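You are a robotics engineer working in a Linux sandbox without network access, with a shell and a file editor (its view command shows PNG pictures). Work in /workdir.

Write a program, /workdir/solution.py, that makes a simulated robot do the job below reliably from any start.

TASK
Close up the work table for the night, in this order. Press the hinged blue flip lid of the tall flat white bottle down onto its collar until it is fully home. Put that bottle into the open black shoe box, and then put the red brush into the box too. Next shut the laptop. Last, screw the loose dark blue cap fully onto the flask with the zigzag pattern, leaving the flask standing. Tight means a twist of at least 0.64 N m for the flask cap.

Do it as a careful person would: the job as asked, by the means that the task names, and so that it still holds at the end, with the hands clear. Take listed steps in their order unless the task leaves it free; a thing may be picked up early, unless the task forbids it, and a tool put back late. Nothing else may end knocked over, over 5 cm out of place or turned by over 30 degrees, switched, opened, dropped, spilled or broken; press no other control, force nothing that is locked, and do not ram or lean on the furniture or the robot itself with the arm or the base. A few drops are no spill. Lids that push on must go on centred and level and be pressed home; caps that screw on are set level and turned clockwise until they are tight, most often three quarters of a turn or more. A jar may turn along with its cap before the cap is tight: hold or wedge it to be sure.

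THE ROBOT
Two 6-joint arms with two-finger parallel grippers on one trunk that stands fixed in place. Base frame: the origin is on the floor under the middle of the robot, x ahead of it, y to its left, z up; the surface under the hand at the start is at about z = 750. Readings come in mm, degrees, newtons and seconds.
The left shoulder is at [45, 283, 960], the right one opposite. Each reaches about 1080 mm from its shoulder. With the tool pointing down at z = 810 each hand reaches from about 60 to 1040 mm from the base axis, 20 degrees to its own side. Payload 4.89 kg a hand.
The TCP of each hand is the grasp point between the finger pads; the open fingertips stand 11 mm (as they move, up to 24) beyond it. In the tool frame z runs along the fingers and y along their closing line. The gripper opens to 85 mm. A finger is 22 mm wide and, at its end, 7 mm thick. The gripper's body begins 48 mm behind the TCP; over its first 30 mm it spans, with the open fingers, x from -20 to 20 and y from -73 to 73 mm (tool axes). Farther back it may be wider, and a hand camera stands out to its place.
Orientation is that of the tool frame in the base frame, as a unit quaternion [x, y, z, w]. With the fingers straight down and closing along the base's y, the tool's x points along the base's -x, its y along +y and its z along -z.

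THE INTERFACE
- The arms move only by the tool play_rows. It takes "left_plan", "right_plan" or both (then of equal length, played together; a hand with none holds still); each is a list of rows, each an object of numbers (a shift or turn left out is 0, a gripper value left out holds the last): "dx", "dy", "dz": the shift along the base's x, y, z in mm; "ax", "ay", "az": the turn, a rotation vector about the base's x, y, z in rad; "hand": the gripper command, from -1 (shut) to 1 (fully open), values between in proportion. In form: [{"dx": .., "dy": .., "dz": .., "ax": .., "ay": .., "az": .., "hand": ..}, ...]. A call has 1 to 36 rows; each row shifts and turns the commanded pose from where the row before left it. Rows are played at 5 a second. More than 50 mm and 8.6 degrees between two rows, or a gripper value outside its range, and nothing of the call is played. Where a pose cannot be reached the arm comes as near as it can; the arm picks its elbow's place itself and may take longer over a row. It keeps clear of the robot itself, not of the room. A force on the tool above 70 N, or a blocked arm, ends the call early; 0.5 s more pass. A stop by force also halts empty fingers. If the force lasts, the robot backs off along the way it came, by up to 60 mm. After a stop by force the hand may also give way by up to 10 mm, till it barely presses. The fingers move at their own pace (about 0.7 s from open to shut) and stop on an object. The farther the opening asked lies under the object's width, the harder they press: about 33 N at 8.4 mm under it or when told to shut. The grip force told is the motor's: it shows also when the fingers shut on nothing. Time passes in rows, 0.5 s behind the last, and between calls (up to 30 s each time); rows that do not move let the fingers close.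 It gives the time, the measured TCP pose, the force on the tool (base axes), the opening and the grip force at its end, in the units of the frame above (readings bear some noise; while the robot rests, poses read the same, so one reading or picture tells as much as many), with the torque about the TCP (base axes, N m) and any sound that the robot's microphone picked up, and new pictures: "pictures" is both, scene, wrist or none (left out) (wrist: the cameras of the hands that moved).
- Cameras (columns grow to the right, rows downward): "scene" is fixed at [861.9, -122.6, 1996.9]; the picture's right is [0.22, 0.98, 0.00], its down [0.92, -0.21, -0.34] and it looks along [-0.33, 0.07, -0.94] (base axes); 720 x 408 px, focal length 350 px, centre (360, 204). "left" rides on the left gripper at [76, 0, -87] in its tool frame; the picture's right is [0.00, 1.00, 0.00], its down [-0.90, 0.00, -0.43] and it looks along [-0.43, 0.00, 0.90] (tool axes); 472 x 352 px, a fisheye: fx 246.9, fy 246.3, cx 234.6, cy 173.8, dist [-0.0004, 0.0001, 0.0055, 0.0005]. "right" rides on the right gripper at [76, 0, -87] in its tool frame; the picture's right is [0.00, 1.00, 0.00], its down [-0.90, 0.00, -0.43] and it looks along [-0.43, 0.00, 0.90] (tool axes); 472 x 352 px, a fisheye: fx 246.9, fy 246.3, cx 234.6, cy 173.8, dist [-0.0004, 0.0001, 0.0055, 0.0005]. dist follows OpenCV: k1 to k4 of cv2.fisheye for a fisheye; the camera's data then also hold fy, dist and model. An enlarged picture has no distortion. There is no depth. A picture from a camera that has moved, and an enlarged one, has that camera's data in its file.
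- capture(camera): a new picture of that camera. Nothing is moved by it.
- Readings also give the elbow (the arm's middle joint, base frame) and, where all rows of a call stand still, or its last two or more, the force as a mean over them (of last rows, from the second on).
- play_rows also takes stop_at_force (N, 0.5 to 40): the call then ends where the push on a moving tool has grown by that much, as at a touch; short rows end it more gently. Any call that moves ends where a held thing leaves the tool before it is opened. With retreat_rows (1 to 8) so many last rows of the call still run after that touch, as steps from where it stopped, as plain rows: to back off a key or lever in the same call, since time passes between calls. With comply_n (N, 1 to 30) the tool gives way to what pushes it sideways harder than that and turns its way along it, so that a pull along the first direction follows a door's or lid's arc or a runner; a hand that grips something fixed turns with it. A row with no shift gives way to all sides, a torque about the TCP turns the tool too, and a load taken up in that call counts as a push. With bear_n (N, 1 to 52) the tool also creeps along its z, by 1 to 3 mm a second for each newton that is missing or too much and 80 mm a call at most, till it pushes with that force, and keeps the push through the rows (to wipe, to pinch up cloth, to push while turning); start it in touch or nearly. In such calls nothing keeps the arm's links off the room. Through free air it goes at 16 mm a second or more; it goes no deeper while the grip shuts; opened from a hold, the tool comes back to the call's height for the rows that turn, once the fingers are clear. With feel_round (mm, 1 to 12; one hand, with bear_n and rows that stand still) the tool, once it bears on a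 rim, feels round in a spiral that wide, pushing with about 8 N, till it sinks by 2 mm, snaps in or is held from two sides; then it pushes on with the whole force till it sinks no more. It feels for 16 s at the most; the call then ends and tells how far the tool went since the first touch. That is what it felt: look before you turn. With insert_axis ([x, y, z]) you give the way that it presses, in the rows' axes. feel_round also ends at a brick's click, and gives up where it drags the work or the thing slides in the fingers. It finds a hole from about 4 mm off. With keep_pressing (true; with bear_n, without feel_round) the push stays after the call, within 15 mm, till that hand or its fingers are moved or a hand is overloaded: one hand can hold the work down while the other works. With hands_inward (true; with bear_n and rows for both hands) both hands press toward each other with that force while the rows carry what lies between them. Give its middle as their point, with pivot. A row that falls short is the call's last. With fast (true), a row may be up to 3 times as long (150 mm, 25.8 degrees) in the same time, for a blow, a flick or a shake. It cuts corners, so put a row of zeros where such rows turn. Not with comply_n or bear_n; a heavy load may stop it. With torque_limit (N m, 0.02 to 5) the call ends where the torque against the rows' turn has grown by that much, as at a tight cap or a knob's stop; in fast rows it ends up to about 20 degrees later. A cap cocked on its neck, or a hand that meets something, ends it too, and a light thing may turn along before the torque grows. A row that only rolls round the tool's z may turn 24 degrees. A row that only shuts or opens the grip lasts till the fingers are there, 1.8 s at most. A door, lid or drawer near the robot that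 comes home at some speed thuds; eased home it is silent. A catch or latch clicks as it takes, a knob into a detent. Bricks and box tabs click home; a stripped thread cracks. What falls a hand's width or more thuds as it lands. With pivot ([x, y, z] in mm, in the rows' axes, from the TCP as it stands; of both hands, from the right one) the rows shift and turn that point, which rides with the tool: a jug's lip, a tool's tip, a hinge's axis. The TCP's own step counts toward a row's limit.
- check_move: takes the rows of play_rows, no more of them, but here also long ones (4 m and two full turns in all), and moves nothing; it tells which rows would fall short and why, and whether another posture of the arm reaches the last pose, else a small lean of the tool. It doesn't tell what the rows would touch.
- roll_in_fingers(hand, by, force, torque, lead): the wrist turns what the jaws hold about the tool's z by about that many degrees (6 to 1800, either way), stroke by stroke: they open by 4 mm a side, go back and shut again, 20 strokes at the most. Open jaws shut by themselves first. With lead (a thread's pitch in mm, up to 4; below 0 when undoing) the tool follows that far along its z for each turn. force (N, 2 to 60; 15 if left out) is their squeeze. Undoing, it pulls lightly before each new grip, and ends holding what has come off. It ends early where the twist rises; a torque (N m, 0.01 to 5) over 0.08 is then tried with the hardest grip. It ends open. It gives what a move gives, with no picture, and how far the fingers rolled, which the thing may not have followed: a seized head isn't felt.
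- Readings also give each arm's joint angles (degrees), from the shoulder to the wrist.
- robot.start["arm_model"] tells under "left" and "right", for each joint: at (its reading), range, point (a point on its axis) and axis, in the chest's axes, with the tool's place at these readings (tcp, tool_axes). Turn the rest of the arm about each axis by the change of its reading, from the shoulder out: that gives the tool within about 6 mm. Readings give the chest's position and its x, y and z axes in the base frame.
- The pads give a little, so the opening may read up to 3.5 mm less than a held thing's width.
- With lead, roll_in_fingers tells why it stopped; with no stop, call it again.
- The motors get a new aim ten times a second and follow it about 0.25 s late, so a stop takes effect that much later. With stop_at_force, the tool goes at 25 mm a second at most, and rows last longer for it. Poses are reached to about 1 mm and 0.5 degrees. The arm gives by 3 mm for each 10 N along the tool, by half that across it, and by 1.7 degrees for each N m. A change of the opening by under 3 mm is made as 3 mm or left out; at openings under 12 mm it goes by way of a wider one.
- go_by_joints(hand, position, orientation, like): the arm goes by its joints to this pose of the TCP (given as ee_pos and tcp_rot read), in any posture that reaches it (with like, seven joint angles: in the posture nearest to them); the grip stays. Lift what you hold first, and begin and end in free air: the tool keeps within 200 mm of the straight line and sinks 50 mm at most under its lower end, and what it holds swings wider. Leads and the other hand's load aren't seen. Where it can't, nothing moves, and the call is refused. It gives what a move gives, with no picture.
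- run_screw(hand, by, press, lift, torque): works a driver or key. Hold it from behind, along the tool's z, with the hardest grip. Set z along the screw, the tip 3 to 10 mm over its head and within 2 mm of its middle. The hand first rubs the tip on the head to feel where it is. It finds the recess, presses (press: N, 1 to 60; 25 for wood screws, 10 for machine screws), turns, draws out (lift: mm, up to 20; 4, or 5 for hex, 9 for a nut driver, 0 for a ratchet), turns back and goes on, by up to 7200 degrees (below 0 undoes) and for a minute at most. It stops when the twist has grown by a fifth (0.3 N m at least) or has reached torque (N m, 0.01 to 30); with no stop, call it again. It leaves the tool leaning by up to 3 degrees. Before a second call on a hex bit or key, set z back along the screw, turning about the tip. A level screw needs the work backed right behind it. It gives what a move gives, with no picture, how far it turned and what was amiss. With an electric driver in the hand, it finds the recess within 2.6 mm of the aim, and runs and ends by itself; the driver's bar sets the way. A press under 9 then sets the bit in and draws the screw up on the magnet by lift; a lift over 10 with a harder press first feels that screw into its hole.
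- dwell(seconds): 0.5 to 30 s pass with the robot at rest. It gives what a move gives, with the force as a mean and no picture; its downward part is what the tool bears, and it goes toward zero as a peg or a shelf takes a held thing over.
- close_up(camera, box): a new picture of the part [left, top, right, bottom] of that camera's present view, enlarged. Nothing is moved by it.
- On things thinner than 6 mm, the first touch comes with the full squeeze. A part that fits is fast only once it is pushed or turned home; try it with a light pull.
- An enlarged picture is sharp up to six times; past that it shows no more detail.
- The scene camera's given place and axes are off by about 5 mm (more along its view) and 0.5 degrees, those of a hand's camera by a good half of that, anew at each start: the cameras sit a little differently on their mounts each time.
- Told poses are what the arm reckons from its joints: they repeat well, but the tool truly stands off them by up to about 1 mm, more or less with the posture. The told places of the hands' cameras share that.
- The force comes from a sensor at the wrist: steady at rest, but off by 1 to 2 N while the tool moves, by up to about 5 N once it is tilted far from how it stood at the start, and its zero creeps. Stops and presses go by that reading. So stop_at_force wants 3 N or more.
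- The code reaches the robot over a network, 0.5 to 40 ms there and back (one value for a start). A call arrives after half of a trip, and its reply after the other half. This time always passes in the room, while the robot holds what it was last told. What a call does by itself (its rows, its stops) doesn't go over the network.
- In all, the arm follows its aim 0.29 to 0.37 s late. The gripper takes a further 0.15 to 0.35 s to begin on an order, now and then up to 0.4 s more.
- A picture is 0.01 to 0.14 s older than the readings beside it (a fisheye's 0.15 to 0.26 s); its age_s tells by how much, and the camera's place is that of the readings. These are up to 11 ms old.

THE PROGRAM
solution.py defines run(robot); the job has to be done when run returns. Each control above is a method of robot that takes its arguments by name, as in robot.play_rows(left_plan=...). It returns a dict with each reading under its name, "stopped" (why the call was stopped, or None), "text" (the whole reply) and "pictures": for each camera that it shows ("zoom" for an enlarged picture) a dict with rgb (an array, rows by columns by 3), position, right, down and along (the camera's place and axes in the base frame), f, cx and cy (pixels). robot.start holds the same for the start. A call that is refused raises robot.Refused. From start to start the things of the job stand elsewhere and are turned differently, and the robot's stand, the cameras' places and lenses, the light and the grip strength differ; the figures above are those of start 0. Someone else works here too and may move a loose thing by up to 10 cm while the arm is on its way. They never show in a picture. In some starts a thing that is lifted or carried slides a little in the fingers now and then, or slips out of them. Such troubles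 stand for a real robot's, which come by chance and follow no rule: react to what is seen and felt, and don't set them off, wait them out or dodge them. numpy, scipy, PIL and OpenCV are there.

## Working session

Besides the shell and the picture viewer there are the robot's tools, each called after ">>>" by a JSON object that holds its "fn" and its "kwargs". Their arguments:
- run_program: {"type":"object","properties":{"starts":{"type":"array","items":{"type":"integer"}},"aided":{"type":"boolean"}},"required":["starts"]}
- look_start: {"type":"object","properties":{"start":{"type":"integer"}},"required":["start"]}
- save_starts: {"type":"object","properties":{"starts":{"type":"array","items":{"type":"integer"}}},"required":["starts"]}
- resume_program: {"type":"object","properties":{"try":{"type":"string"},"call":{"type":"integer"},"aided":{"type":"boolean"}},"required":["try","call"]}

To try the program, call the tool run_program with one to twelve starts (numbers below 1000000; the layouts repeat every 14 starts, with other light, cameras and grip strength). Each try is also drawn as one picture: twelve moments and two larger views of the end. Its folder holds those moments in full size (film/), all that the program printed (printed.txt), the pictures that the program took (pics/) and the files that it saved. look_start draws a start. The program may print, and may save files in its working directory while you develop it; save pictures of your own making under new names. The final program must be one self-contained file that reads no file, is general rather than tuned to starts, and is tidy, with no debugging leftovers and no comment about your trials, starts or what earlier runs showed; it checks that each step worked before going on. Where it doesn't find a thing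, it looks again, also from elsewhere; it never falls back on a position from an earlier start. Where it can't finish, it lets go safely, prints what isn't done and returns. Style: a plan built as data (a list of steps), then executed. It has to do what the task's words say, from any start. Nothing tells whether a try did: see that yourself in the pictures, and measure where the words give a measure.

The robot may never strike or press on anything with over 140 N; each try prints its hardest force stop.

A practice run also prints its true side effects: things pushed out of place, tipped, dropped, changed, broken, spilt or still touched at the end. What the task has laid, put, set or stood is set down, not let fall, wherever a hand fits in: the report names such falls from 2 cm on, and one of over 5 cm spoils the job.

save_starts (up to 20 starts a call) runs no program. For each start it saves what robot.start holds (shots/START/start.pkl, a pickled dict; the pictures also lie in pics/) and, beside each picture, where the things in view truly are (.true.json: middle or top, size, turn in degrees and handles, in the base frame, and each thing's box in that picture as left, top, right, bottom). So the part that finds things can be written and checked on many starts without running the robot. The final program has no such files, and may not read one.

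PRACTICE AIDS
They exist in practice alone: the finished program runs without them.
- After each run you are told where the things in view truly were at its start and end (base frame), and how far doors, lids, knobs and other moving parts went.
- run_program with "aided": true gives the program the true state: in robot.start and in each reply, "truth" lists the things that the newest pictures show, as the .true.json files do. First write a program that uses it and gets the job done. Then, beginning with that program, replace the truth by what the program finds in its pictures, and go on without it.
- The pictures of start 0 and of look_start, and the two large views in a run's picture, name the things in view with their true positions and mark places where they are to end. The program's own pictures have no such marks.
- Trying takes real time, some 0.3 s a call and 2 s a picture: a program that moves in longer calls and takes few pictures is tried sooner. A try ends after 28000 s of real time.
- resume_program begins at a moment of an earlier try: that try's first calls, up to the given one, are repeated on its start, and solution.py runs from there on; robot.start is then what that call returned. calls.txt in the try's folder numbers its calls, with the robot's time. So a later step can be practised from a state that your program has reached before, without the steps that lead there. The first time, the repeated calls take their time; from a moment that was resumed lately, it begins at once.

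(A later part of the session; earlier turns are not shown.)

View /workdir/tmp/ends.png

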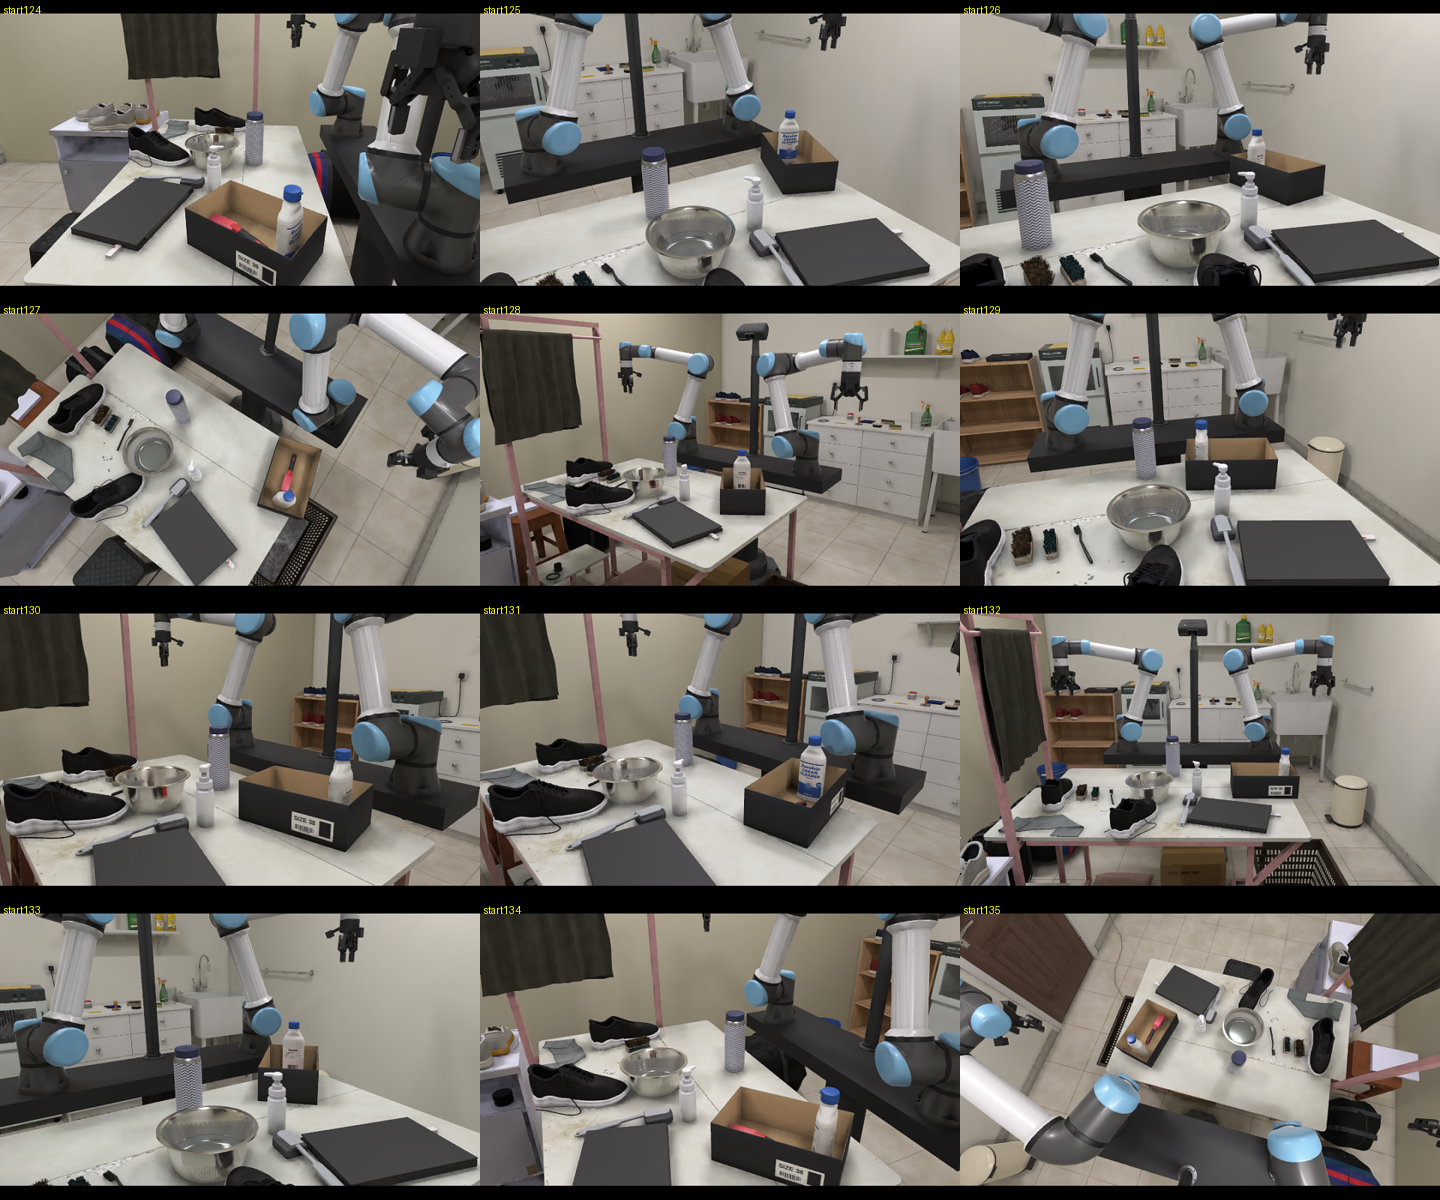

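>>> {"fn": "run_program", "kwargs": {"starts": [136,137,138,139,140,141,142,143,144,145,146,147]}}

```text
start 136: the program ran to its end; ended at 679 s after 346 calls; force stops 0; side effects: none; picture: runs/057_start136/film.png
truly, at the start (base frame, mm): cream cleaner flip lid middle [373.0, -214.0, 974.0], turned to 110.0 degrees (shut 0.0, open 150.0); cream cleaner middle [343.0, -220.0, 853.0], turned -78.0 degrees; shoe box middle [428.0, 386.0, 808.0], turned -39.0 degrees; red sole brush middle [676.0, 9.0, 770.0], turned 78.0 degrees; laptop lid middle [728.0, 268.0, 866.0], turned to 111.0 degrees (shut 0.0, open 111.0); zigzag-patterned flask middle [434.0, -89.0, 850.0], turned -152.0 degrees; foam cleaner pump middle [646.0, 77.0, 908.0], slid to -0.0 (shut 0.0, open 13.0); pump collar middle [650.0, 79.0, 823.0], turned -60.0 degrees; foam cleaner bottle middle [650.0, 79.0, 812.0], turned -60.0 degrees
truly, at the end (base frame, mm): cream cleaner flip lid middle [349.0, 448.0, 964.0], turned to -0.0 degrees (shut 0.0, open 150.0); cream cleaner middle [349.0, 448.0, 857.0], turned -127.0 degrees; shoe box middle [428.0, 386.0, 808.0], turned -39.0 degrees; red sole brush middle [459.0, 360.0, 774.0], turned -128.0 degrees; laptop lid middle [873.0, 228.0, 771.0], turned to -0.0 degrees (shut 0.0, open 111.0); zigzag-patterned flask middle [433.0, -89.0, 850.0], turned -167.0 degrees
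truly, parts that move: cream cleaner flip lid turns from 0 (shut) to 150 (open) degrees: 110 at the start, -0 to 110 on the way, -0 at the end; laptop lid turns from 0 (shut) to 111 (open) degrees: 111 at the start, -0 to 111 on the way, -0 at the end; foam cleaner pump slides from 0 (shut) to 13 (open) mm: -0 at the start, -0 to -0 on the way, -0 at the end; laptop tab key slides from 0 (shut) to 2 (open) mm: -0 at the start, -0 to -0 on the way, -0 at the end; laptop caps key slides from 0 (shut) to 2 (open) mm: -0 at the start, -0 to -0 on the way, -0 at the end; laptop shift key slides from 0 (shut) to 2 (open) mm: -0 at the start, -0 to -0 on the way, -0 at the end; laptop grave key slides from 0 (shut) to 2 (open) mm: -0 at the start, -0 to -0 on the way, -0 at the end; laptop one key slides from 0 (shut) to 2 (open) mm: -0 at the start, -0 to -0 on the way, -0 at the end
1. find the things on the table
2. press the bottle's flip lid home
  the flip lid was pressed down to +0.3 mm from home
3. put the bottle into the box
4. put the brush into the box
5. shut the laptop
  the laptop's lid was pressed down to +1.3 mm from shut
6. screw the cap onto the flask
  the cap met a twist of 0.92 N m after 364 degrees
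7. take the hands clear
Done.

start 137: the program ran to its end; ended at 1112 s after 677 calls; force stops 0; side effects: none; picture: runs/057_start137/film.png
truly, at the start (base frame, mm): cream cleaner flip lid middle [481.0, -114.0, 974.0], turned to 110.0 degrees (shut 0.0, open 150.0); cream cleaner middle [463.0, -139.0, 853.0], turned -36.0 degrees; shoe box middle [497.0, 350.0, 808.0], turned -56.0 degrees; red sole brush middle [618.0, 124.0, 770.0], turned 97.0 degrees; laptop lid middle [778.0, 218.0, 866.0], turned to 111.0 degrees (shut 0.0, open 111.0); zigzag-patterned flask middle [467.0, -489.0, 850.0], turned -102.0 degrees; foam cleaner pump middle [696.0, 27.0, 908.0], slid to -0.0 (shut 0.0, open 13.0); pump collar middle [700.0, 29.0, 823.0], turned -60.0 degrees; foam cleaner bottle middle [700.0, 29.0, 812.0], turned -60.0 degrees
truly, at the end (base frame, mm): cream cleaner middle [553.0, 268.0, 857.0], turned 34.0 degrees; shoe box middle [497.0, 350.0, 808.0], turned -56.0 degrees; red sole brush middle [382.0, 91.0, 770.0], turned 87.0 degrees; laptop lid middle [778.0, 218.0, 866.0], turned to 111.0 degrees (shut 0.0, open 111.0); zigzag-patterned flask middle [467.0, -489.0, 850.0], turned -102.0 degrees
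truly, parts that move: cream cleaner flip lid turns from 0 (shut) to 150 (open) degrees: 110 at the start, -0 to 110 on the way, -0 at the end; laptop lid turns from 0 (shut) to 111 (open) degrees: 111 at the start, 111 to 111 on the way, 111 at the end; foam cleaner pump slides from 0 (shut) to 13 (open) mm: -0 at the start, -0 to -0 on the way, -0 at the end; laptop tab key slides from 0 (shut) to 2 (open) mm: -0 at the start, -0 to -0 on the way, -0 at the end; laptop caps key slides from 0 (shut) to 2 (open) mm: -0 at the start, -0 to -0 on the way, -0 at the end; laptop shift key slides from 0 (shut) to 2 (open) mm: -0 at the start, -0 to -0 on the way, -0 at the end; laptop ctrl key slides from 0 (shut) to 2 (open) mm: -0 at the start, -0 to -0 on the way, -0 at the end; laptop space key slides from 0 (shut) to 2 (open) mm: -0 at the start, -0 to -0 on the way, -0 at the end
1. find the things on the table
2. press the bottle's flip lid home
  the flip lid was pressed down to +0.1 mm from home
3. put the bottle into the box
4. put the brush into the box
  the brush is no longer where it was
  the brush is no longer where it was
  the brush is no longer where it was
  the brush is no longer where it was
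  the brush is no longer where it was
  the brush is no longer where it was
  the brush is no longer where it was
  the brush is no longer where it was
  the brush is no longer where it was
  the brush is no longer where it was
  the brush is no longer where it was
  the brush is no longer where it was
Not done: put the brush into the box; shut the laptop; screw the cap onto the flask

start 138: the program ran to its end; ended at 1145 s after 744 calls; force stops 0; side effects: none; picture: runs/057_start138/film.png
truly, at the start (base frame, mm): cream cleaner flip lid middle [328.0, -4.0, 974.0], turned to 110.0 degrees (shut 0.0, open 150.0); cream cleaner middle [345.0, 21.0, 853.0], turned 146.0 degrees; shoe box middle [505.0, 381.0, 808.0], turned 146.0 degrees; red sole brush middle [676.0, 9.0, 770.0], turned 78.0 degrees; laptop lid middle [728.0, 268.0, 866.0], turned to 111.0 degrees (shut 0.0, open 111.0); zigzag-patterned flask middle [515.0, -148.0, 850.0], turned 91.0 degrees; foam cleaner pump middle [646.0, 77.0, 908.0], slid to -0.0 (shut 0.0, open 13.0); pump collar middle [650.0, 79.0, 823.0], turned -60.0 degrees; steel bowl middle [687.0, -144.0, 798.0], turned 90.0 degrees; foam cleaner bottle middle [650.0, 79.0, 812.0], turned -60.0 degrees; flask cap middle [450.0, -350.0, 761.0], turned 90.0 degrees; narrow detail brush middle [682.0, -327.0, 755.0], turned 107.0 degrees
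truly, at the end (base frame, mm): cream cleaner flip lid middle [420.0, 440.0, 964.0], turned to -0.0 degrees (shut 0.0, open 150.0); cream cleaner middle [421.0, 439.0, 857.0], turned -125.0 degrees; shoe box middle [504.0, 381.0, 808.0], turned 146.0 degrees; red sole brush middle [531.0, 349.0, 774.0], turned -125.0 degrees; laptop lid middle [728.0, 268.0, 866.0], turned to 111.0 degrees (shut 0.0, open 111.0); zigzag-patterned flask middle [515.0, -148.0, 850.0], turned 91.0 degrees
truly, parts that move: cream cleaner flip lid turns from 0 (shut) to 150 (open) degrees: 110 at the start, -0 to 110 on the way, -0 at the end; laptop lid turns from 0 (shut) to 111 (open) degrees: 111 at the start, 111 to 111 on the way, 111 at the end; foam cleaner pump slides from 0 (shut) to 13 (open) mm: -0 at the start, -0 to -0 on the way, -0 at the end; tongue of the black right trainer turns from 0 (shut) to 50 (open) degrees: -0 at the start, -0 to -0 on the way, -0 at the end; tongue of the black left trainer turns from 0 (shut) to 50 (open) degrees: -0 at the start, -0 to -0 on the way, -0 at the end; laptop grave key slides from 0 (shut) to 2 (open) mm: -0 at the start, -0 to -0 on the way, -0 at the end; laptop one key slides from 0 (shut) to 2 (open) mm: -0 at the start, -0 to -0 on the way, -0 at the end; laptop two key slides from 0 (shut) to 2 (open) mm: -0 at the start, -0 to -0 on the way, -0 at the end
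1. find the things on the table
2. press the bottle's flip lid home
  the flip lid was pressed down to +0.1 mm from home
3. put the bottle into the box
4. put the brush into the box
  the brush slipped out of the fingers
  the brush is no longer where it was
  the brush is no longer where it was
  the brush is no longer where it was
  the brush is no longer where it was
  the brush is no longer where it was
  the brush is no longer where it was
  the brush is no longer where it was
  the brush is no longer where it was
  the brush is no longer where it was
  the brush is no longer where it was
  the brush is no longer where it was
Not done: put the brush into the box; shut the laptop; screw the cap onto the flask

start 139: the program ran to its end; ended at 922 s after 533 calls; force stops 0; side effects: none; picture: runs/057_start139/film.png
truly, at the start (base frame, mm): cream cleaner flip lid middle [512.0, 210.0, 974.0], turned to 110.0 degrees (shut 0.0, open 150.0); cream cleaner middle [508.0, 180.0, 853.0], turned -7.0 degrees; shoe box middle [472.0, 423.0, 808.0], turned 159.0 degrees; red sole brush middle [726.0, 9.0, 770.0], turned 78.0 degrees; laptop lid middle [778.0, 268.0, 866.0], turned to 111.0 degrees (shut 0.0, open 111.0); zigzag-patterned flask middle [497.0, -146.0, 850.0], turned -86.0 degrees; foam cleaner pump middle [696.0, 77.0, 908.0], slid to -0.0 (shut 0.0, open 13.0); pump collar middle [700.0, 79.0, 823.0], turned -60.0 degrees
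truly, at the end (base frame, mm): cream cleaner flip lid middle [377.0, 459.0, 964.0], turned to -0.0 degrees (shut 0.0, open 150.0); cream cleaner middle [376.0, 459.0, 857.0], turned 67.0 degrees; shoe box middle [472.0, 423.0, 808.0], turned 159.0 degrees; red sole brush middle [516.0, 408.0, 774.0], turned -111.0 degrees; laptop lid middle [923.0, 228.0, 771.0], turned to -0.0 degrees (shut 0.0, open 111.0); zigzag-patterned flask middle [496.0, -146.0, 850.0], turned -90.0 degrees
truly, parts that move: cream cleaner flip lid turns from 0 (shut) to 150 (open) degrees: 110 at the start, -0 to 110 on the way, -0 at the end; laptop lid turns from 0 (shut) to 111 (open) degrees: 111 at the start, -0 to 111 on the way, -0 at the end; foam cleaner pump slides from 0 (shut) to 13 (open) mm: -0 at the start, -0 to -0 on the way, -0 at the end; tongue of the black right trainer turns from 0 (shut) to 50 (open) degrees: -0 at the start, -0 to -0 on the way, -0 at the end; tongue of the black left trainer turns from 0 (shut) to 50 (open) degrees: -0 at the start, -0 to -0 on the way, -0 at the end; laptop grave key slides from 0 (shut) to 2 (open) mm: -0 at the start, -0 to -0 on the way, -0 at the end; laptop three key slides from 0 (shut) to 2 (open) mm: -0 at the start, -0 to -0 on the way, -0 at the end; laptop tab key slides from 0 (shut) to 2 (open) mm: -0 at the start, -0 to -0 on the way, -0 at the end
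1. find the things on the table
2. press the bottle's flip lid home
  the flip lid was pressed down to -0.2 mm from home
3. put the bottle into the box
  the bottle slipped out of the fingers
4. put the brush into the box
5. shut the laptop
  the laptop's lid was pressed down to +1.6 mm from shut
6. screw the cap onto the flask
  the cap slipped out of the fingers
  the cap met a twist of 0.92 N m after 354 degrees
7. take the hands clear
Done.

start 140: the program ran to its end; ended at 683 s after 365 calls; force stops 0; side effects: none; picture: runs/057_start140/film.png
truly, at the start (base frame, mm): cream cleaner flip lid middle [360.0, 52.0, 974.0], turned to 110.0 degrees (shut 0.0, open 150.0); cream cleaner middle [385.0, 35.0, 853.0], turned 56.0 degrees; shoe box middle [456.0, 375.0, 808.0], turned -173.0 degrees; red sole brush middle [726.0, 9.0, 770.0], turned 78.0 degrees; laptop lid middle [778.0, 268.0, 866.0], turned to 111.0 degrees (shut 0.0, open 111.0); zigzag-patterned flask middle [522.0, -465.0, 850.0], turned 49.0 degrees; foam cleaner pump middle [696.0, 77.0, 908.0], slid to -0.0 (shut 0.0, open 13.0); pump collar middle [700.0, 79.0, 823.0], turned -60.0 degrees; foam cleaner bottle middle [700.0, 79.0, 812.0], turned -60.0 degrees
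truly, at the end (base frame, mm): cream cleaner flip lid middle [359.0, 364.0, 964.0], turned to -0.0 degrees (shut 0.0, open 150.0); cream cleaner middle [359.0, 364.0, 857.0], turned -83.0 degrees; shoe box middle [456.0, 375.0, 808.0], turned -173.0 degrees; red sole brush middle [498.0, 379.0, 774.0], turned -84.0 degrees; laptop lid middle [923.0, 228.0, 771.0], turned to -0.0 degrees (shut 0.0, open 111.0); zigzag-patterned flask middle [521.0, -465.0, 850.0], turned 42.0 degrees; flask cap middle [521.0, -465.0, 962.0], turned -53.0 degrees
truly, parts that move: cream cleaner flip lid turns from 0 (shut) to 150 (open) degrees: 110 at the start, -0 to 110 on the way, -0 at the end; laptop lid turns from 0 (shut) to 111 (open) degrees: 111 at the start, -0 to 111 on the way, -0 at the end; foam cleaner pump slides from 0 (shut) to 13 (open) mm: -0 at the start, -0 to -0 on the way, -0 at the end; laptop esc key slides from 0 (shut) to 2 (open) mm: -0 at the start, -0 to -0 on the way, -0 at the end; laptop f one key slides from 0 (shut) to 2 (open) mm: -0 at the start, -0 to -0 on the way, -0 at the end; laptop f two key slides from 0 (shut) to 2 (open) mm: -0 at the start, -0 to -0 on the way, -0 at the end; laptop grave key slides from 0 (shut) to 2 (open) mm: -0 at the start, -0 to -0 on the way, -0 at the end; laptop f three key slides from 0 (shut) to 2 (open) mm: -0 at the start, -0 to -0 on the way, -0 at the end
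1. find the things on the table
2. press the bottle's flip lid home
  the flip lid was pressed down to -0.7 mm from home
3. put the bottle into the box
4. put the brush into the box
5. shut the laptop
  the laptop's lid was pressed down to +2.3 mm from shut
6. screw the cap onto the flask
  the cap met a twist of 0.76 N m after 357 degrees
7. take the hands clear
Done.

start 141: the program ran to its end; ended at 676 s after 380 calls; force stops 0; side effects: none; picture: runs/057_start141/film.png
truly, at the start (base frame, mm): cream cleaner flip lid middle [514.0, 150.0, 974.0], turned to 110.0 degrees (shut 0.0, open 150.0); cream cleaner middle [543.0, 141.0, 853.0], turned 74.0 degrees; shoe box middle [435.0, 434.0, 808.0], turned -165.0 degrees; red sole brush middle [676.0, 9.0, 770.0], turned 78.0 degrees; laptop lid middle [728.0, 268.0, 866.0], turned to 111.0 degrees (shut 0.0, open 111.0); zigzag-patterned flask middle [453.0, -151.0, 850.0], turned 52.0 degrees; foam cleaner pump middle [646.0, 77.0, 908.0], slid to -0.0 (shut 0.0, open 13.0); pump collar middle [650.0, 79.0, 823.0], turned -60.0 degrees; steel bowl middle [687.0, -144.0, 798.0], turned 90.0 degrees; foam cleaner bottle middle [650.0, 79.0, 812.0], turned -60.0 degrees; flask cap middle [450.0, -350.0, 761.0], turned 90.0 degrees; narrow detail brush middle [682.0, -327.0, 755.0], turned 107.0 degrees
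truly, at the end (base frame, mm): cream cleaner flip lid middle [505.0, 152.0, 964.0], turned to 150.0 degrees (shut 0.0, open 150.0); cream cleaner middle [543.0, 141.0, 853.0], turned 74.0 degrees; shoe box middle [435.0, 434.0, 808.0], turned -165.0 degrees; red sole brush middle [676.0, 9.0, 770.0], turned 78.0 degrees; laptop lid middle [728.0, 268.0, 866.0], turned to 111.0 degrees (shut 0.0, open 111.0); zigzag-patterned flask middle [453.0, -151.0, 850.0], turned 52.0 degrees
truly, parts that move: cream cleaner flip lid turns from 0 (shut) to 150 (open) degrees: 110 at the start, 110 to 150 on the way, 150 at the end; laptop lid turns from 0 (shut) to 111 (open) degrees: 111 at the start, 111 to 111 on the way, 111 at the end; foam cleaner pump slides from 0 (shut) to 13 (open) mm: -0 at the start, -0 to -0 on the way, -0 at the end; tongue of the black right trainer turns from 0 (shut) to 50 (open) degrees: -0 at the start, -0 to -0 on the way, -0 at the end; tongue of the black left trainer turns from 0 (shut) to 50 (open) degrees: -0 at the start, -0 to -0 on the way, -0 at the end; laptop esc key slides from 0 (shut) to 2 (open) mm: -0 at the start, -0 to -0 on the way, -0 at the end; laptop f one key slides from 0 (shut) to 2 (open) mm: -0 at the start, -0 to -0 on the way, -0 at the end; laptop f two key slides from 0 (shut) to 2 (open) mm: -0 at the start, -0 to -0 on the way, -0 at the end
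1. find the things on the table
2. press the bottle's flip lid home
  the flip lid was pressed down to -8.9 mm from home
  the flip lid did not go home
  the flip lid was pressed down to -8.9 mm from home
  the flip lid did not go home
  the flip lid was pressed down to -9.0 mm from home
  the flip lid did not go home
  the flip lid was pressed down to -9.0 mm from home
  the flip lid did not go home
  the flip lid was pressed down to -9.0 mm from home
  the flip lid did not go home
  the flip lid was pressed down to -8.7 mm from home
  the flip lid did not go home
  the flip lid was pressed down to -8.8 mm from home
  the flip lid did not go home
  the flip lid was pressed down to -9.0 mm from home
  the flip lid did not go home
  the flip lid was pressed down to -8.8 mm from home
  the flip lid did not go home
  the flip lid was pressed down to -9.0 mm from home
  the flip lid did not go home
  the flip lid was pressed down to -9.1 mm from home
  the flip lid did not go home
  the flip lid was pressed down to -9.0 mm from home
  the flip lid did not go home
Not done: press the bottle's flip lid home; put the bottle into the box; put the brush into the box; shut the laptop; screw the cap onto the flask

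start 142: the program ran to its end; ended at 719 s after 370 calls; force stops 0; side effects: none; picture: runs/057_start142/film.png
truly, at the start (base frame, mm): cream cleaner flip lid middle [496.0, -111.0, 974.0], turned to 110.0 degrees (shut 0.0, open 150.0); cream cleaner middle [488.0, -140.0, 853.0], turned -15.0 degrees; shoe box middle [509.0, 306.0, 808.0], turned -146.0 degrees; red sole brush middle [676.0, 9.0, 770.0], turned 78.0 degrees; laptop lid middle [728.0, 268.0, 866.0], turned to 111.0 degrees (shut 0.0, open 111.0); zigzag-patterned flask middle [412.0, -243.0, 850.0], turned -95.0 degrees; foam cleaner pump middle [646.0, 77.0, 908.0], slid to -0.0 (shut 0.0, open 13.0); pump collar middle [650.0, 79.0, 823.0], turned -60.0 degrees; steel bowl middle [687.0, -144.0, 798.0], turned 90.0 degrees; flask cap middle [450.0, -350.0, 761.0], turned 90.0 degrees
truly, at the end (base frame, mm): cream cleaner flip lid middle [426.0, 249.0, 964.0], turned to -0.0 degrees (shut 0.0, open 150.0); cream cleaner middle [426.0, 249.0, 857.0], turned -57.0 degrees; shoe box middle [509.0, 306.0, 808.0], turned -146.0 degrees; red sole brush middle [547.0, 331.0, 774.0], turned -57.0 degrees; laptop lid middle [873.0, 228.0, 771.0], turned to -0.0 degrees (shut 0.0, open 111.0); zigzag-patterned flask middle [411.0, -243.0, 850.0], turned -99.0 degrees
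truly, parts that move: cream cleaner flip lid turns from 0 (shut) to 150 (open) degrees: 110 at the start, -0 to 110 on the way, -0 at the end; laptop lid turns from 0 (shut) to 111 (open) degrees: 111 at the start, -0 to 111 on the way, -0 at the end; foam cleaner pump slides from 0 (shut) to 13 (open) mm: -0 at the start, -0 to -0 on the way, -0 at the end; laptop esc key slides from 0 (shut) to 2 (open) mm: -0 at the start, -0 to -0 on the way, -0 at the end; laptop f two key slides from 0 (shut) to 2 (open) mm: -0 at the start, -0 to -0 on the way, -0 at the end; laptop grave key slides from 0 (shut) to 2 (open) mm: -0 at the start, -0 to -0 on the way, -0 at the end; laptop one key slides from 0 (shut) to 2 (open) mm: -0 at the start, -0 to -0 on the way, -0 at the end; laptop two key slides from 0 (shut) to 2 (open) mm: -0 at the start, -0 to -0 on the way, -0 at the end
1. find the things on the table
2. press the bottle's flip lid home
  the flip lid was pressed down to -0.2 mm from home
3. put the bottle into the box
4. put the brush into the box
5. shut the laptop
  the laptop's lid was pressed down to +1.7 mm from shut
6. screw the cap onto the flask
  the cap met a twist of 0.92 N m after 354 degrees
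7. take the hands clear
Done.

start 143: the program ran to its end; ended at 841 s after 444 calls; force stops 0; side effects: foam bottle pump was pressed out of turn; picture: runs/057_start143/film.png
truly, at the start (base frame, mm): cream cleaner flip lid middle [499.0, -156.0, 974.0], turned to 110.0 degrees (shut 0.0, open 150.0); cream cleaner middle [471.0, -168.0, 853.0], turned -66.0 degrees; shoe box middle [433.0, 177.0, 808.0], turned -104.0 degrees; red sole brush middle [676.0, 9.0, 770.0], turned 78.0 degrees; laptop lid middle [728.0, 268.0, 866.0], turned to 111.0 degrees (shut 0.0, open 111.0); zigzag-patterned flask middle [345.0, -115.0, 850.0], turned -173.0 degrees; foam cleaner pump middle [646.0, 77.0, 908.0], slid to -0.0 (shut 0.0, open 13.0); pump collar middle [650.0, 79.0, 823.0], turned -60.0 degrees; foam cleaner bottle middle [650.0, 79.0, 812.0], turned -60.0 degrees
truly, at the end (base frame, mm): cream cleaner flip lid middle [409.0, 83.0, 964.0], turned to -0.0 degrees (shut 0.0, open 150.0); cream cleaner middle [409.0, 83.0, 857.0], turned -16.0 degrees; shoe box middle [433.0, 177.0, 808.0], turned -105.0 degrees; red sole brush middle [442.0, 210.0, 774.0], turned -14.0 degrees; laptop lid middle [873.0, 228.0, 771.0], turned to -0.0 degrees (shut 0.0, open 111.0); zigzag-patterned flask middle [345.0, -115.0, 850.0], turned 180.0 degrees
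truly, parts that move: cream cleaner flip lid turns from 0 (shut) to 150 (open) degrees: 110 at the start, -0 to 110 on the way, -0 at the end; laptop lid turns from 0 (shut) to 111 (open) degrees: 111 at the start, -0 to 111 on the way, -0 at the end; foam cleaner pump slides from 0 (shut) to 13 (open) mm: -0 at the start, -0 to 6 on the way, -0 at the end; laptop esc key slides from 0 (shut) to 2 (open) mm: -0 at the start, -0 to -0 on the way, -0 at the end; laptop f one key slides from 0 (shut) to 2 (open) mm: -0 at the start, -0 to -0 on the way, -0 at the end; laptop f two key slides from 0 (shut) to 2 (open) mm: -0 at the start, -0 to -0 on the way, -0 at the end; laptop grave key slides from 0 (shut) to 2 (open) mm: -0 at the start, -0 to -0 on the way, -0 at the end; laptop one key slides from 0 (shut) to 2 (open) mm: -0 at the start, -0 to -0 on the way, -0 at the end
1. find the things on the table
2. press the bottle's flip lid home
  the flip lid was pressed down to +0.1 mm from home
3. put the bottle into the box
4. put the brush into the box
  the fingers met something on their way to the brush
5. shut the laptop
  the laptop's lid was pressed down to +1.9 mm from shut
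6. screw the cap onto the flask
  the cap met a twist of 0.76 N m after 356 degrees
7. take the hands clear
Done.

start 144: the program ran to its end; ended at 648 s after 354 calls; force stops 0; side effects: none; picture: runs/057_start144/film.png
truly, at the start (base frame, mm): cream cleaner flip lid middle [431.0, 109.0, 974.0], turned to 110.0 degrees (shut 0.0, open 150.0); cream cleaner middle [431.0, 79.0, 853.0], turned -1.0 degrees; shoe box middle [429.0, 289.0, 808.0], turned 103.0 degrees; red sole brush middle [676.0, 59.0, 770.0], turned 78.0 degrees; laptop lid middle [728.0, 318.0, 866.0], turned to 111.0 degrees (shut 0.0, open 111.0); zigzag-patterned flask middle [436.0, -89.0, 850.0], turned -26.0 degrees; foam cleaner pump middle [646.0, 127.0, 908.0], slid to -0.0 (shut 0.0, open 13.0); steel bowl middle [687.0, -94.0, 798.0], turned 90.0 degrees; pump collar middle [650.0, 129.0, 823.0], turned -60.0 degrees; flask cap middle [450.0, -300.0, 761.0], turned 90.0 degrees; narrow detail brush middle [682.0, -277.0, 755.0], turned 107.0 degrees
truly, at the end (base frame, mm): cream cleaner flip lid middle [406.0, 384.0, 964.0], turned to -0.0 degrees (shut 0.0, open 150.0); cream cleaner middle [406.0, 385.0, 857.0], turned 12.0 degrees; shoe box middle [429.0, 289.0, 808.0], turned 103.0 degrees; red sole brush middle [439.0, 247.0, 774.0], turned -167.0 degrees; laptop lid middle [873.0, 278.0, 771.0], turned to -0.0 degrees (shut 0.0, open 111.0); zigzag-patterned flask middle [436.0, -90.0, 850.0], turned -34.0 degrees
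truly, parts that move: cream cleaner flip lid turns from 0 (shut) to 150 (open) degrees: 110 at the start, -0 to 110 on the way, -0 at the end; laptop lid turns from 0 (shut) to 111 (open) degrees: 111 at the start, -0 to 111 on the way, -0 at the end; foam cleaner pump slides from 0 (shut) to 13 (open) mm: -0 at the start, -0 to -0 on the way, -0 at the end; tongue of the black right trainer turns from 0 (shut) to 50 (open) degrees: -0 at the start, -0 to -0 on the way, -0 at the end; tongue of the black left trainer turns from 0 (shut) to 50 (open) degrees: -0 at the start, -0 to -0 on the way, -0 at the end; laptop grave key slides from 0 (shut) to 2 (open) mm: -0 at the start, -0 to -0 on the way, -0 at the end; laptop one key slides from 0 (shut) to 2 (open) mm: -0 at the start, -0 to -0 on the way, -0 at the end; laptop tab key slides from 0 (shut) to 2 (open) mm: -0 at the start, -0 to -0 on the way, -0 at the end
1. find the things on the table
2. press the bottle's flip lid home
  the flip lid was pressed down to +0.3 mm from home
3. put the bottle into the box
4. put the brush into the box
5. shut the laptop
  the laptop's lid was pressed down to +2.2 mm from shut
6. screw the cap onto the flask
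  the cap met a twist of 0.76 N m after 355 degrees
7. take the hands clear
Done.

start 145: the program ran to its end; ended at 611 s after 338 calls; force stops 0; side effects: none; picture: runs/057_start145/film.png
truly, at the start (base frame, mm): cream cleaner flip lid middle [389.0, -5.0, 974.0], turned to 110.0 degrees (shut 0.0, open 150.0); cream cleaner middle [415.0, 11.0, 853.0], turned 121.0 degrees; shoe box middle [397.0, 332.0, 808.0], turned -172.0 degrees; red sole brush middle [676.0, 9.0, 770.0], turned 78.0 degrees; laptop lid middle [728.0, 268.0, 866.0], turned to 111.0 degrees (shut 0.0, open 111.0); zigzag-patterned flask middle [376.0, -235.0, 850.0], turned -119.0 degrees; foam cleaner pump middle [646.0, 77.0, 908.0], slid to -0.0 (shut 0.0, open 13.0); pump collar middle [650.0, 79.0, 823.0], turned -60.0 degrees; steel bowl middle [687.0, -144.0, 798.0], turned 90.0 degrees
truly, at the end (base frame, mm): cream cleaner flip lid middle [296.0, 316.0, 964.0], turned to -0.0 degrees (shut 0.0, open 150.0); cream cleaner middle [295.0, 316.0, 857.0], turned 99.0 degrees; shoe box middle [397.0, 332.0, 808.0], turned -172.0 degrees; red sole brush middle [435.0, 335.0, 774.0], turned 98.0 degrees; laptop lid middle [873.0, 228.0, 771.0], turned to -0.0 degrees (shut 0.0, open 111.0); zigzag-patterned flask middle [376.0, -235.0, 850.0], turned -118.0 degrees
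truly, parts that move: cream cleaner flip lid turns from 0 (shut) to 150 (open) degrees: 110 at the start, -0 to 110 on the way, -0 at the end; laptop lid turns from 0 (shut) to 111 (open) degrees: 111 at the start, -0 to 111 on the way, -0 at the end; foam cleaner pump slides from 0 (shut) to 13 (open) mm: -0 at the start, -0 to -0 on the way, -0 at the end; tongue of the black right trainer turns from 0 (shut) to 50 (open) degrees: -0 at the start, -0 to -0 on the way, -0 at the end; tongue of the black left trainer turns from 0 (shut) to 50 (open) degrees: -0 at the start, -0 to -0 on the way, -0 at the end; laptop grave key slides from 0 (shut) to 2 (open) mm: -0 at the start, -0 to -0 on the way, -0 at the end; laptop one key slides from 0 (shut) to 2 (open) mm: -0 at the start, -0 to -0 on the way, -0 at the end; laptop two key slides from 0 (shut) to 2 (open) mm: -0 at the start, -0 to -0 on the way, -0 at the end
1. find the things on the table
2. press the bottle's flip lid home
  the flip lid was pressed down to +0.0 mm from home
3. put the bottle into the box
4. put the brush into the box
  the brush is no longer where it was
5. shut the laptop
  the laptop's lid was pressed down to +1.4 mm from shut
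6. screw the cap onto the flask
  the cap met a twist of 0.92 N m after 348 degrees
7. take the hands clear
Done.

start 146: the program ran to its end; ended at 698 s after 353 calls; force stops 0; side effects: none; picture: runs/057_start146/film.png
truly, at the start (base frame, mm): cream cleaner flip lid middle [504.0, -11.0, 974.0], turned to 110.0 degrees (shut 0.0, open 150.0); cream cleaner middle [534.0, -11.0, 853.0], turned 90.0 degrees; shoe box middle [596.0, 355.0, 808.0], turned 90.0 degrees; red sole brush middle [676.0, -41.0, 770.0], turned 78.0 degrees; laptop lid middle [728.0, 218.0, 866.0], turned to 111.0 degrees (shut 0.0, open 111.0); zigzag-patterned flask middle [392.0, -107.0, 850.0], turned -31.0 degrees; foam cleaner pump middle [646.0, 27.0, 908.0], slid to -0.0 (shut 0.0, open 13.0); pump collar middle [650.0, 29.0, 823.0], turned -60.0 degrees; steel bowl middle [687.0, -194.0, 798.0], turned 90.0 degrees
truly, at the end (base frame, mm): cream cleaner flip lid middle [597.0, 456.0, 964.0], turned to -0.0 degrees (shut 0.0, open 150.0); cream cleaner middle [597.0, 456.0, 857.0], turned 0.0 degrees; shoe box middle [596.0, 355.0, 808.0], turned 90.0 degrees; red sole brush middle [594.0, 306.0, 774.0], turned 180.0 degrees; laptop lid middle [873.0, 178.0, 771.0], turned to -0.0 degrees (shut 0.0, open 111.0); zigzag-patterned flask middle [391.0, -107.0, 850.0], turned -31.0 degrees
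truly, parts that move: cream cleaner flip lid turns from 0 (shut) to 150 (open) degrees: 110 at the start, -0 to 110 on the way, -0 at the end; laptop lid turns from 0 (shut) to 111 (open) degrees: 111 at the start, -0 to 111 on the way, -0 at the end; foam cleaner pump slides from 0 (shut) to 13 (open) mm: -0 at the start, -0 to -0 on the way, -0 at the end; tongue of the black right trainer turns from 0 (shut) to 50 (open) degrees: -0 at the start, -0 to -0 on the way, -0 at the end; laptop grave key slides from 0 (shut) to 2 (open) mm: -0 at the start, -0 to -0 on the way, -0 at the end; laptop tab key slides from 0 (shut) to 2 (open) mm: -0 at the start, -0 to -0 on the way, -0 at the end; tongue of the black left trainer turns from 0 (shut) to 50 (open) degrees: -0 at the start, -0 to -0 on the way, -0 at the end; laptop one key slides from 0 (shut) to 2 (open) mm: -0 at the start, -0 to -0 on the way, -0 at the end
1. find the things on the table
2. press the bottle's flip lid home
  the flip lid was pressed down to +0.0 mm from home
3. put the bottle into the box
4. put the brush into the box
5. shut the laptop
  the laptop's lid was pressed down to +1.5 mm from shut
6. screw the cap onto the flask
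  the cap met a twist of 0.92 N m after 349 degrees
7. take the hands clear
Done.

start 147: the program ran to its end; ended at 627 s after 343 calls; force stops 0; side effects: none; picture: runs/057_start147/film.png
truly, at the start (base frame, mm): cream cleaner flip lid middle [309.0, 92.0, 974.0], turned to 110.0 degrees (shut 0.0, open 150.0); cream cleaner middle [339.0, 94.0, 853.0], turned 93.0 degrees; shoe box middle [398.0, 338.0, 808.0], turned -44.0 degrees; red sole brush middle [676.0, 9.0, 770.0], turned 78.0 degrees; laptop lid middle [728.0, 268.0, 866.0], turned to 111.0 degrees (shut 0.0, open 111.0); zigzag-patterned flask middle [470.0, -91.0, 850.0], turned -54.0 degrees; foam cleaner pump middle [646.0, 77.0, 908.0], slid to -0.0 (shut 0.0, open 13.0); pump collar middle [650.0, 79.0, 823.0], turned -60.0 degrees; steel bowl middle [687.0, -144.0, 798.0], turned 90.0 degrees; foam cleaner bottle middle [650.0, 79.0, 812.0], turned -60.0 degrees
truly, at the end (base frame, mm): cream cleaner flip lid middle [326.0, 406.0, 964.0], turned to -0.0 degrees (shut 0.0, open 150.0); cream cleaner middle [327.0, 405.0, 857.0], turned -135.0 degrees; shoe box middle [398.0, 338.0, 808.0], turned -44.0 degrees; red sole brush middle [435.0, 304.0, 774.0], turned -134.0 degrees; laptop lid middle [873.0, 228.0, 771.0], turned to -0.0 degrees (shut 0.0, open 111.0); zigzag-patterned flask middle [468.0, -90.0, 850.0], turned -66.0 degrees
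truly, parts that move: cream cleaner flip lid turns from 0 (shut) to 150 (open) degrees: 110 at the start, -0 to 110 on the way, -0 at the end; laptop lid turns from 0 (shut) to 111 (open) degrees: 111 at the start, -0 to 111 on the way, -0 at the end; foam cleaner pump slides from 0 (shut) to 13 (open) mm: -0 at the start, -0 to -0 on the way, -0 at the end; tongue of the black right trainer turns from 0 (shut) to 50 (open) degrees: -0 at the start, -0 to -0 on the way, -0 at the end; tongue of the black left trainer turns from 0 (shut) to 50 (open) degrees: -0 at the start, -0 to -0 on the way, -0 at the end; laptop f two key slides from 0 (shut) to 2 (open) mm: -0 at the start, -0 to -0 on the way, -0 at the end; laptop grave key slides from 0 (shut) to 2 (open) mm: -0 at the start, -0 to -0 on the way, -0 at the end; laptop one key slides from 0 (shut) to 2 (open) mm: -0 at the start, -0 to -0 on the way, -0 at the end
1. find the things on the table
2. press the bottle's flip lid home
  the flip lid was pressed down to +0.1 mm from home
3. put the bottle into the box
4. put the brush into the box
5. shut the laptop
  the laptop's lid was pressed down to +1.7 mm from shut
6. screw the cap onto the flask
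  the cap met a twist of 0.92 N m after 361 degrees
7. take the hands clear
Done.
```

```bash
cd /workdir && cat tmp/replay.py && cat src/dev.py && sed -n '/def fit/,/def move_to/p' src/d_things.py
```

```text
"""dev: a Bench rebuilt from a run's pictures"""
import sys; sys.path.insert(0,'/workdir')
import lib as L, logv, numpy as np, cv2, tr, fake, data
np.set_printoptions(precision=1,suppress=True,linewidth=200)
def bench(run, upto=33):
    vs=logv.views(run,L); i=int(run.split('start')[-1])
    b=L.Bench(fake.Fake(tr.start(i%14),L.Kinematics))
    sv=[v for v in vs if v.n<=upto]; it=iter(sv)
    class A:
        pass
    b.SURVEY=[(400,400)]*((len(sv)+1)//2); b.picture=lambda arm: next(it,sv[-1]); go=b.go; b.go=lambda *a:None
    b.survey(b.things); b.go=go; del b.SURVEY
    return b,vs
def draw(b,centre,half=200,scale=2,extra=()):
    im=np.full((2*half*scale,2*half*scale,3),255,np.uint8)
    px=lambda p:(int((p[1]-centre[1]+half)*scale),int((p[0]-centre[0]+half)*scale))
    known,cl=b.obstacles()
    for p in cl[np.argsort(cl[:,2])]:
        c=cv2.applyColorMap(np.uint8([[np.clip((p[2]-750)*1.3,0,255)]]),cv2.COLORMAP_JET)[0,0].tolist(); cv2.circle(im,px(p),int(p[3]*scale),c,-1)
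    for p in known: cv2.circle(im,px(p),int(p[3]*scale),(90,90,90),1)
    for p in extra: cv2.circle(im,px(p),int(p[3]*scale),(255,0,255),1)
    return im
import glob, json
def pic_views(run, upto=10**9):
    """Views from a run's pics folder (no dev log needed); the other arm is taken as parked"""
    rig=L.Rig(fake.Fake(tr.start(int(run.split('start')[-1])%14),L.Kinematics)); out=[]
    for f in sorted(glob.glob(f'/workdir/runs/{run}/pics/*.json'),key=lambda f:int(f.split('/')[-1].split('_')[0])):
        n,cam=f.split('/')[-1][:-5].split('_')[:2]; n=int(n)
        if n==0 or n>upto or cam not in('left','right'): continue
        p=json.load(open(f)); p['rgb']=cv2.imread(f[:-4]+'png')[...,::-1]; arm=rig.arms[cam=='right']
        rot=np.array([p[k] for k in('right','down','along')]).T@np.array([[0,1,0],[-.9025,0,-.4308],[-.4308,0,.9025]])
        rot=L.Rotation.from_matrix(rot).as_matrix(); pose=np.array(p['position'])-rot@arm.camera,rot
        v=L.View(p,np.vstack([arm.balls(pose,85),arm.other.parked])); v.n,v.pose,v.kind=n,pose,cam; out.append(v)
    return out
def bench_of(run, sv):
    b=L.Bench(fake.Fake(tr.start(int(run.split('start')[-1])%14),L.Kinematics)); it=iter(sv)
    b.SURVEY=[(400,400)]*((len(sv)+1)//2); b.picture=lambda arm: next(it,sv[-1]); go=b.go; b.go=lambda *a:None
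    b.survey(b.things); b.go=go; del b.SURVEY
    return b


# ---- dev only
import pickle as _pk, time as _tm
_T = {}; _LOG = []; _N = [0]; _F = open('dev.txt', 'w'); _print = print
def _log(*a): _print(*a, file=_F, flush=True)
def print(*a):
    _log(*a)
    if not str(a[0]).startswith('   '): _print(*a)
def _truth(name):
    T = _T; P = lambda n: np.array(T[n]['centre'], float)
    try:
        if name == 'bottle': return np.array([*P('cream cleaner')[:2], T['cream cleaner']['yaw'] - 90, T['cream cleaner flip lid']['now']])
        if name == 'fallen bottle': return np.array([*P('cream cleaner')[:2] - 2.5 * unit(P('cream cleaner flip lid') - P('cream cleaner'))[:2], azimuth(P('cream cleaner flip lid') - P('cream cleaner'))])
        if name == 'box': return np.array([*P('shoe box')[:2], T['shoe box']['yaw']])
        if name == 'brush': return np.array([*P('red sole brush')[:2], T['red sole brush']['yaw'] + 90])
        if name == 'laptop': return np.array([*T['laptop lid']['pivot'][:2], azimuth(np.cross(UP, T['laptop lid']['axis'])), T['laptop lid']['now']])
        if name == 'flask': return P('zigzag-patterned flask')[:2]
        if name == 'cap': return P('flask cap')[:2]
    except KeyError: return None
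_WATCH = ('cream cleaner', 'shoe box', 'red sole brush', 'zigzag-patterned flask', 'flask cap', 'pump collar', 'steel bowl')
_call = Rig.call
def _logged(self, name, **a):
    r = _call(self, name, **a); _N[0] += 1
    for t in r.get('truth', []):
        o = _T.get(t['name'])
        if o and t['name'] in _WATCH and t['name'] not in [dict({'fallen bottle': 'cream cleaner'}, box='shoe box', bottle='cream cleaner', brush='red sole brush', cap='flask cap').get(x.held.name) for x in self.arms if x.held] and (np.abs(np.subtract(o['centre'], t['centre'])).max() > 1.5 or abs(o.get('tilt', 0) - t.get('tilt', 0)) > 1 or abs(wrap(o['yaw'] - t['yaw'])) > 2):
            print(f"      [truth {_N[0]}] {t['name']} {o['centre']} -> {t['centre']} yaw {o['yaw']}->{t['yaw']} tilt {t.get('tilt')}")
        _T[t['name']] = t
    for arm in self.arms:
        if arm.held is not None and name == 'play_rows' and arm.name + '_plan' in a:
            t = _T[dict({'fallen bottle': 'cream cleaner'}, box='shoe box', bottle='cream cleaner', brush='red sole brush', cap='flask cap', flask='zigzag-patterned flask')[arm.held.name]] if _T else dict(centre=arm.pose[0])
            print(f"      [hold {_N[0]} t={r['time']}] {arm.held.name} tcp {arm.pose[0].round(0)} w {arm.opening} g {arm.read('gripper_force')} F {arm.read('force')} M {arm.read('moment')} in hand {(arm.pose[1].T @ (t['centre'] - arm.pose[0])).round(0)} tilt {t.get('tilt')}")
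    heard = [x for x in r['text'].split('\n') if x.startswith('heard')]
    if r.get('stopped') or heard: print(f"      [call {_N[0]} t={r.get('time')}] {str(r.get('stopped'))[:110]} {heard or ''}")
    if r.get('pictures'):
        _LOG.append((_N[0], name, a, r['pictures'], {k: v for k, v in self.state.items() if k not in ('pictures', 'truth')}, dict(_T), [(0, x.load) for x in self.arms]))
    return r
Rig.call = _logged
_follow = Arm.follow
def _followed(self, poses, *a, **k):
    ok = _follow(self, poses, *a, **k)
    if not ok and not self.rig.state['stopped']: print(f"      [short {_N[0]}] {self.name} by {(self.pose[0] - poses[-1][0]).round(0)} F {self.read('force')} {self.rig.state['text'][:200]!r}")
    return ok
Arm.follow = _followed
_find = Thing.find
def _found(self, views, *a, **k):
    ok = _find(self, views, *a, **k); t = _truth(self.name); e = ''
    if ok and t is not None:
        e = self.place[:len(t)] - t
        if len(e) > 2: e[2] = wrap(e[2], 180 if self.name == 'box' else 360)
        e = f'err {e.round(1)}'
    print(f"    [find {_N[0]}] {self.name} {len(views)}v {ok} q{self.quality:.2f} {None if self.place is None else self.place.round(0)} {e}")
    return ok
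Thing.find = _found
_still = Thing.still_there
def _stilled(self, view, *a):
    ok = _still(self, view, *a)
    if not ok or self.quality < 0.4: print(f"    [still {_N[0]}] {self.name} {ok} q{self.quality:.2f}")
    return ok
Thing.still_there = _stilled
_best = best
def best(choices, what):
    choices = list(choices); c = max(choices, key=lambda e: e[0], default=(-math.inf,))
    print(f"    [best] {what}: {c[0]:.0f} of {sum(e[0] > -math.inf for e in choices)}/{len(choices)}", [e.name for e in c if isinstance(e, Arm)], [round(math.degrees(math.asin(e[1][2, 0]))) for e in c if isinstance(e, tuple) and np.shape(e[1]) == (3, 3)])
    return _best(choices, what)
_pick = pick
def pick(bench, arm, thing, grasp):
    print(f"    [pick] {thing.name} {arm.name} {grasp[0].round()} z {grasp[1][:, 2].round(2)}")
    _pick(bench, arm, thing, grasp)
_run = run
def run(robot):
    np.set_printoptions(suppress=True, linewidth=200)
    for t in robot.start.get('truth', []): _T[t['name']] = t
    t0 = _tm.process_time()
    try: _run(robot)
    finally:
        _log('cpu', round(_tm.process_time() - t0)); _pk.dump(_LOG, open('log.pkl', 'wb'))
    def fit(self, views, guesses):
        """The best place near some guesses, with how well it matches (up to 1)."""
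        middle = np.mean([self.middle(guess) for guess in guesses], axis=0)
        facing = [view for view in views if view.sample(view.seen, ring(middle, self.extent / 3)).mean() > 0.3]
        nearest = sorted(facing or views, key=lambda view: apart(view.origin, middle) + 0.3 * view.origin[2])
        windows = [Window(view, middle, self.extent) for view in nearest[:8]]

        def score(place):
            """Colours that the table has too can only count against a place."""
            votes, visible, _ = sum(self.match(window, place) for window in windows).T
            return (votes - visible * [colour in (pale, not_black) for colour in self.colours]) @ list(self.colours.values())

        def quality(totals):
            telling = [(votes, visible, whole) for (votes, visible, whole), colour in zip(totals, self.colours) if colour is not inky]
            return min((votes / max(visible, 0.6 * whole) for votes, visible, whole in telling if whole > 0.08 * totals[0][2]), default=0.0)

        starts = sorted(guesses, key=score)[-self.tries:]
        place = max((climb(score, start, self.steps) for start in starts), key=score)
        matches = sorted((self.match(window, place) for window in windows), key=quality)
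        return place, quality(sum(matches[(len(matches) - 1) // 2:]))  # other things may hide it in some of the views

    def match(self, window, place):
        return window.match(self.pieces(place, window.view.origin), list(self.colours))

    def find(self, views, region=None):
        """Update the place from the views, within a region or else near the last place; True if it was seen."""
        low, high = WORK_AREA if region else (self.place[:2] - 170, self.place[:2] + 170)
        fits = [(score, *self.fit(views, self.guesses(*spot))) for score, *spot in self.spots(views, low, high, region)]
        _, place, self.quality = max(fits, key=lambda fit: fit[0] * fit[2], default=(0, None, 0.0))
        if self.quality >= self.enough:
            self.move_to(place)
        return self.quality >= self.enough

    def move_to(self, place):
```

```bash
cd /workdir && sed -n 28,75p runs/057_start141/calls.txt | cut -c1-170; ls runs/057_start141/pics | grep png | head -30 | tr '\n' ' '
```

```text
28 40.5 s dwell
29 40.6 s capture
30 43.1 s play_rows
31 44.1 s dwell
32 44.2 s capture
33 57.4 s play_rows
34 58.4 s dwell
35 58.5 s capture
36 62.2 s play_rows
37 63.2 s dwell
38 63.3 s capture
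39 67.6 s play_rows
40 68.6 s dwell
41 68.7 s capture
42 73.6 s play_rows
43 74.6 s dwell
44 74.6 s capture
45 76.6 s play_rows
46 79.7 s play_rows
47 80.7 s dwell
48 80.7 s capture
49 85.7 s play_rows
50 87.3 s play_rows
51 89.6 s play_rows
52 91.5 s play_rows
53 95.2 s play_rows
54 97.1 s play_rows
55 98.1 s dwell
56 98.1 s capture
57 101.9 s play_rows
58 102.9 s dwell
59 102.9 s capture
60 107.3 s play_rows
61 108.3 s dwell
62 108.3 s capture
63 113.2 s play_rows
64 114.2 s dwell
65 114.2 s capture
66 116.9 s play_rows
67 120.0 s play_rows
68 121.0 s dwell
69 121.0 s capture
70 126.0 s play_rows
71 127.3 s play_rows
72 129.6 s play_rows
73 131.4 s play_rows
74 135.2 s play_rows
75 137.1 s play_rows
000_left.png 000_right.png 000_scene.png 005_right.png 008_right.png 012_right.png 015_right.png 019_right.png 024_left.png 028_left.png 031_left.png 035_left.png 038_left.png 042_left.png 046_left.png 050_left.png 054_left.png 059_left.png 070_left.png 074_left.png 077_left.png 082_left.png 087_left.png 097_left.png 100_left.png 104_left.png 107_left.png 112_left.png 122_left.png 125_left.png 
```

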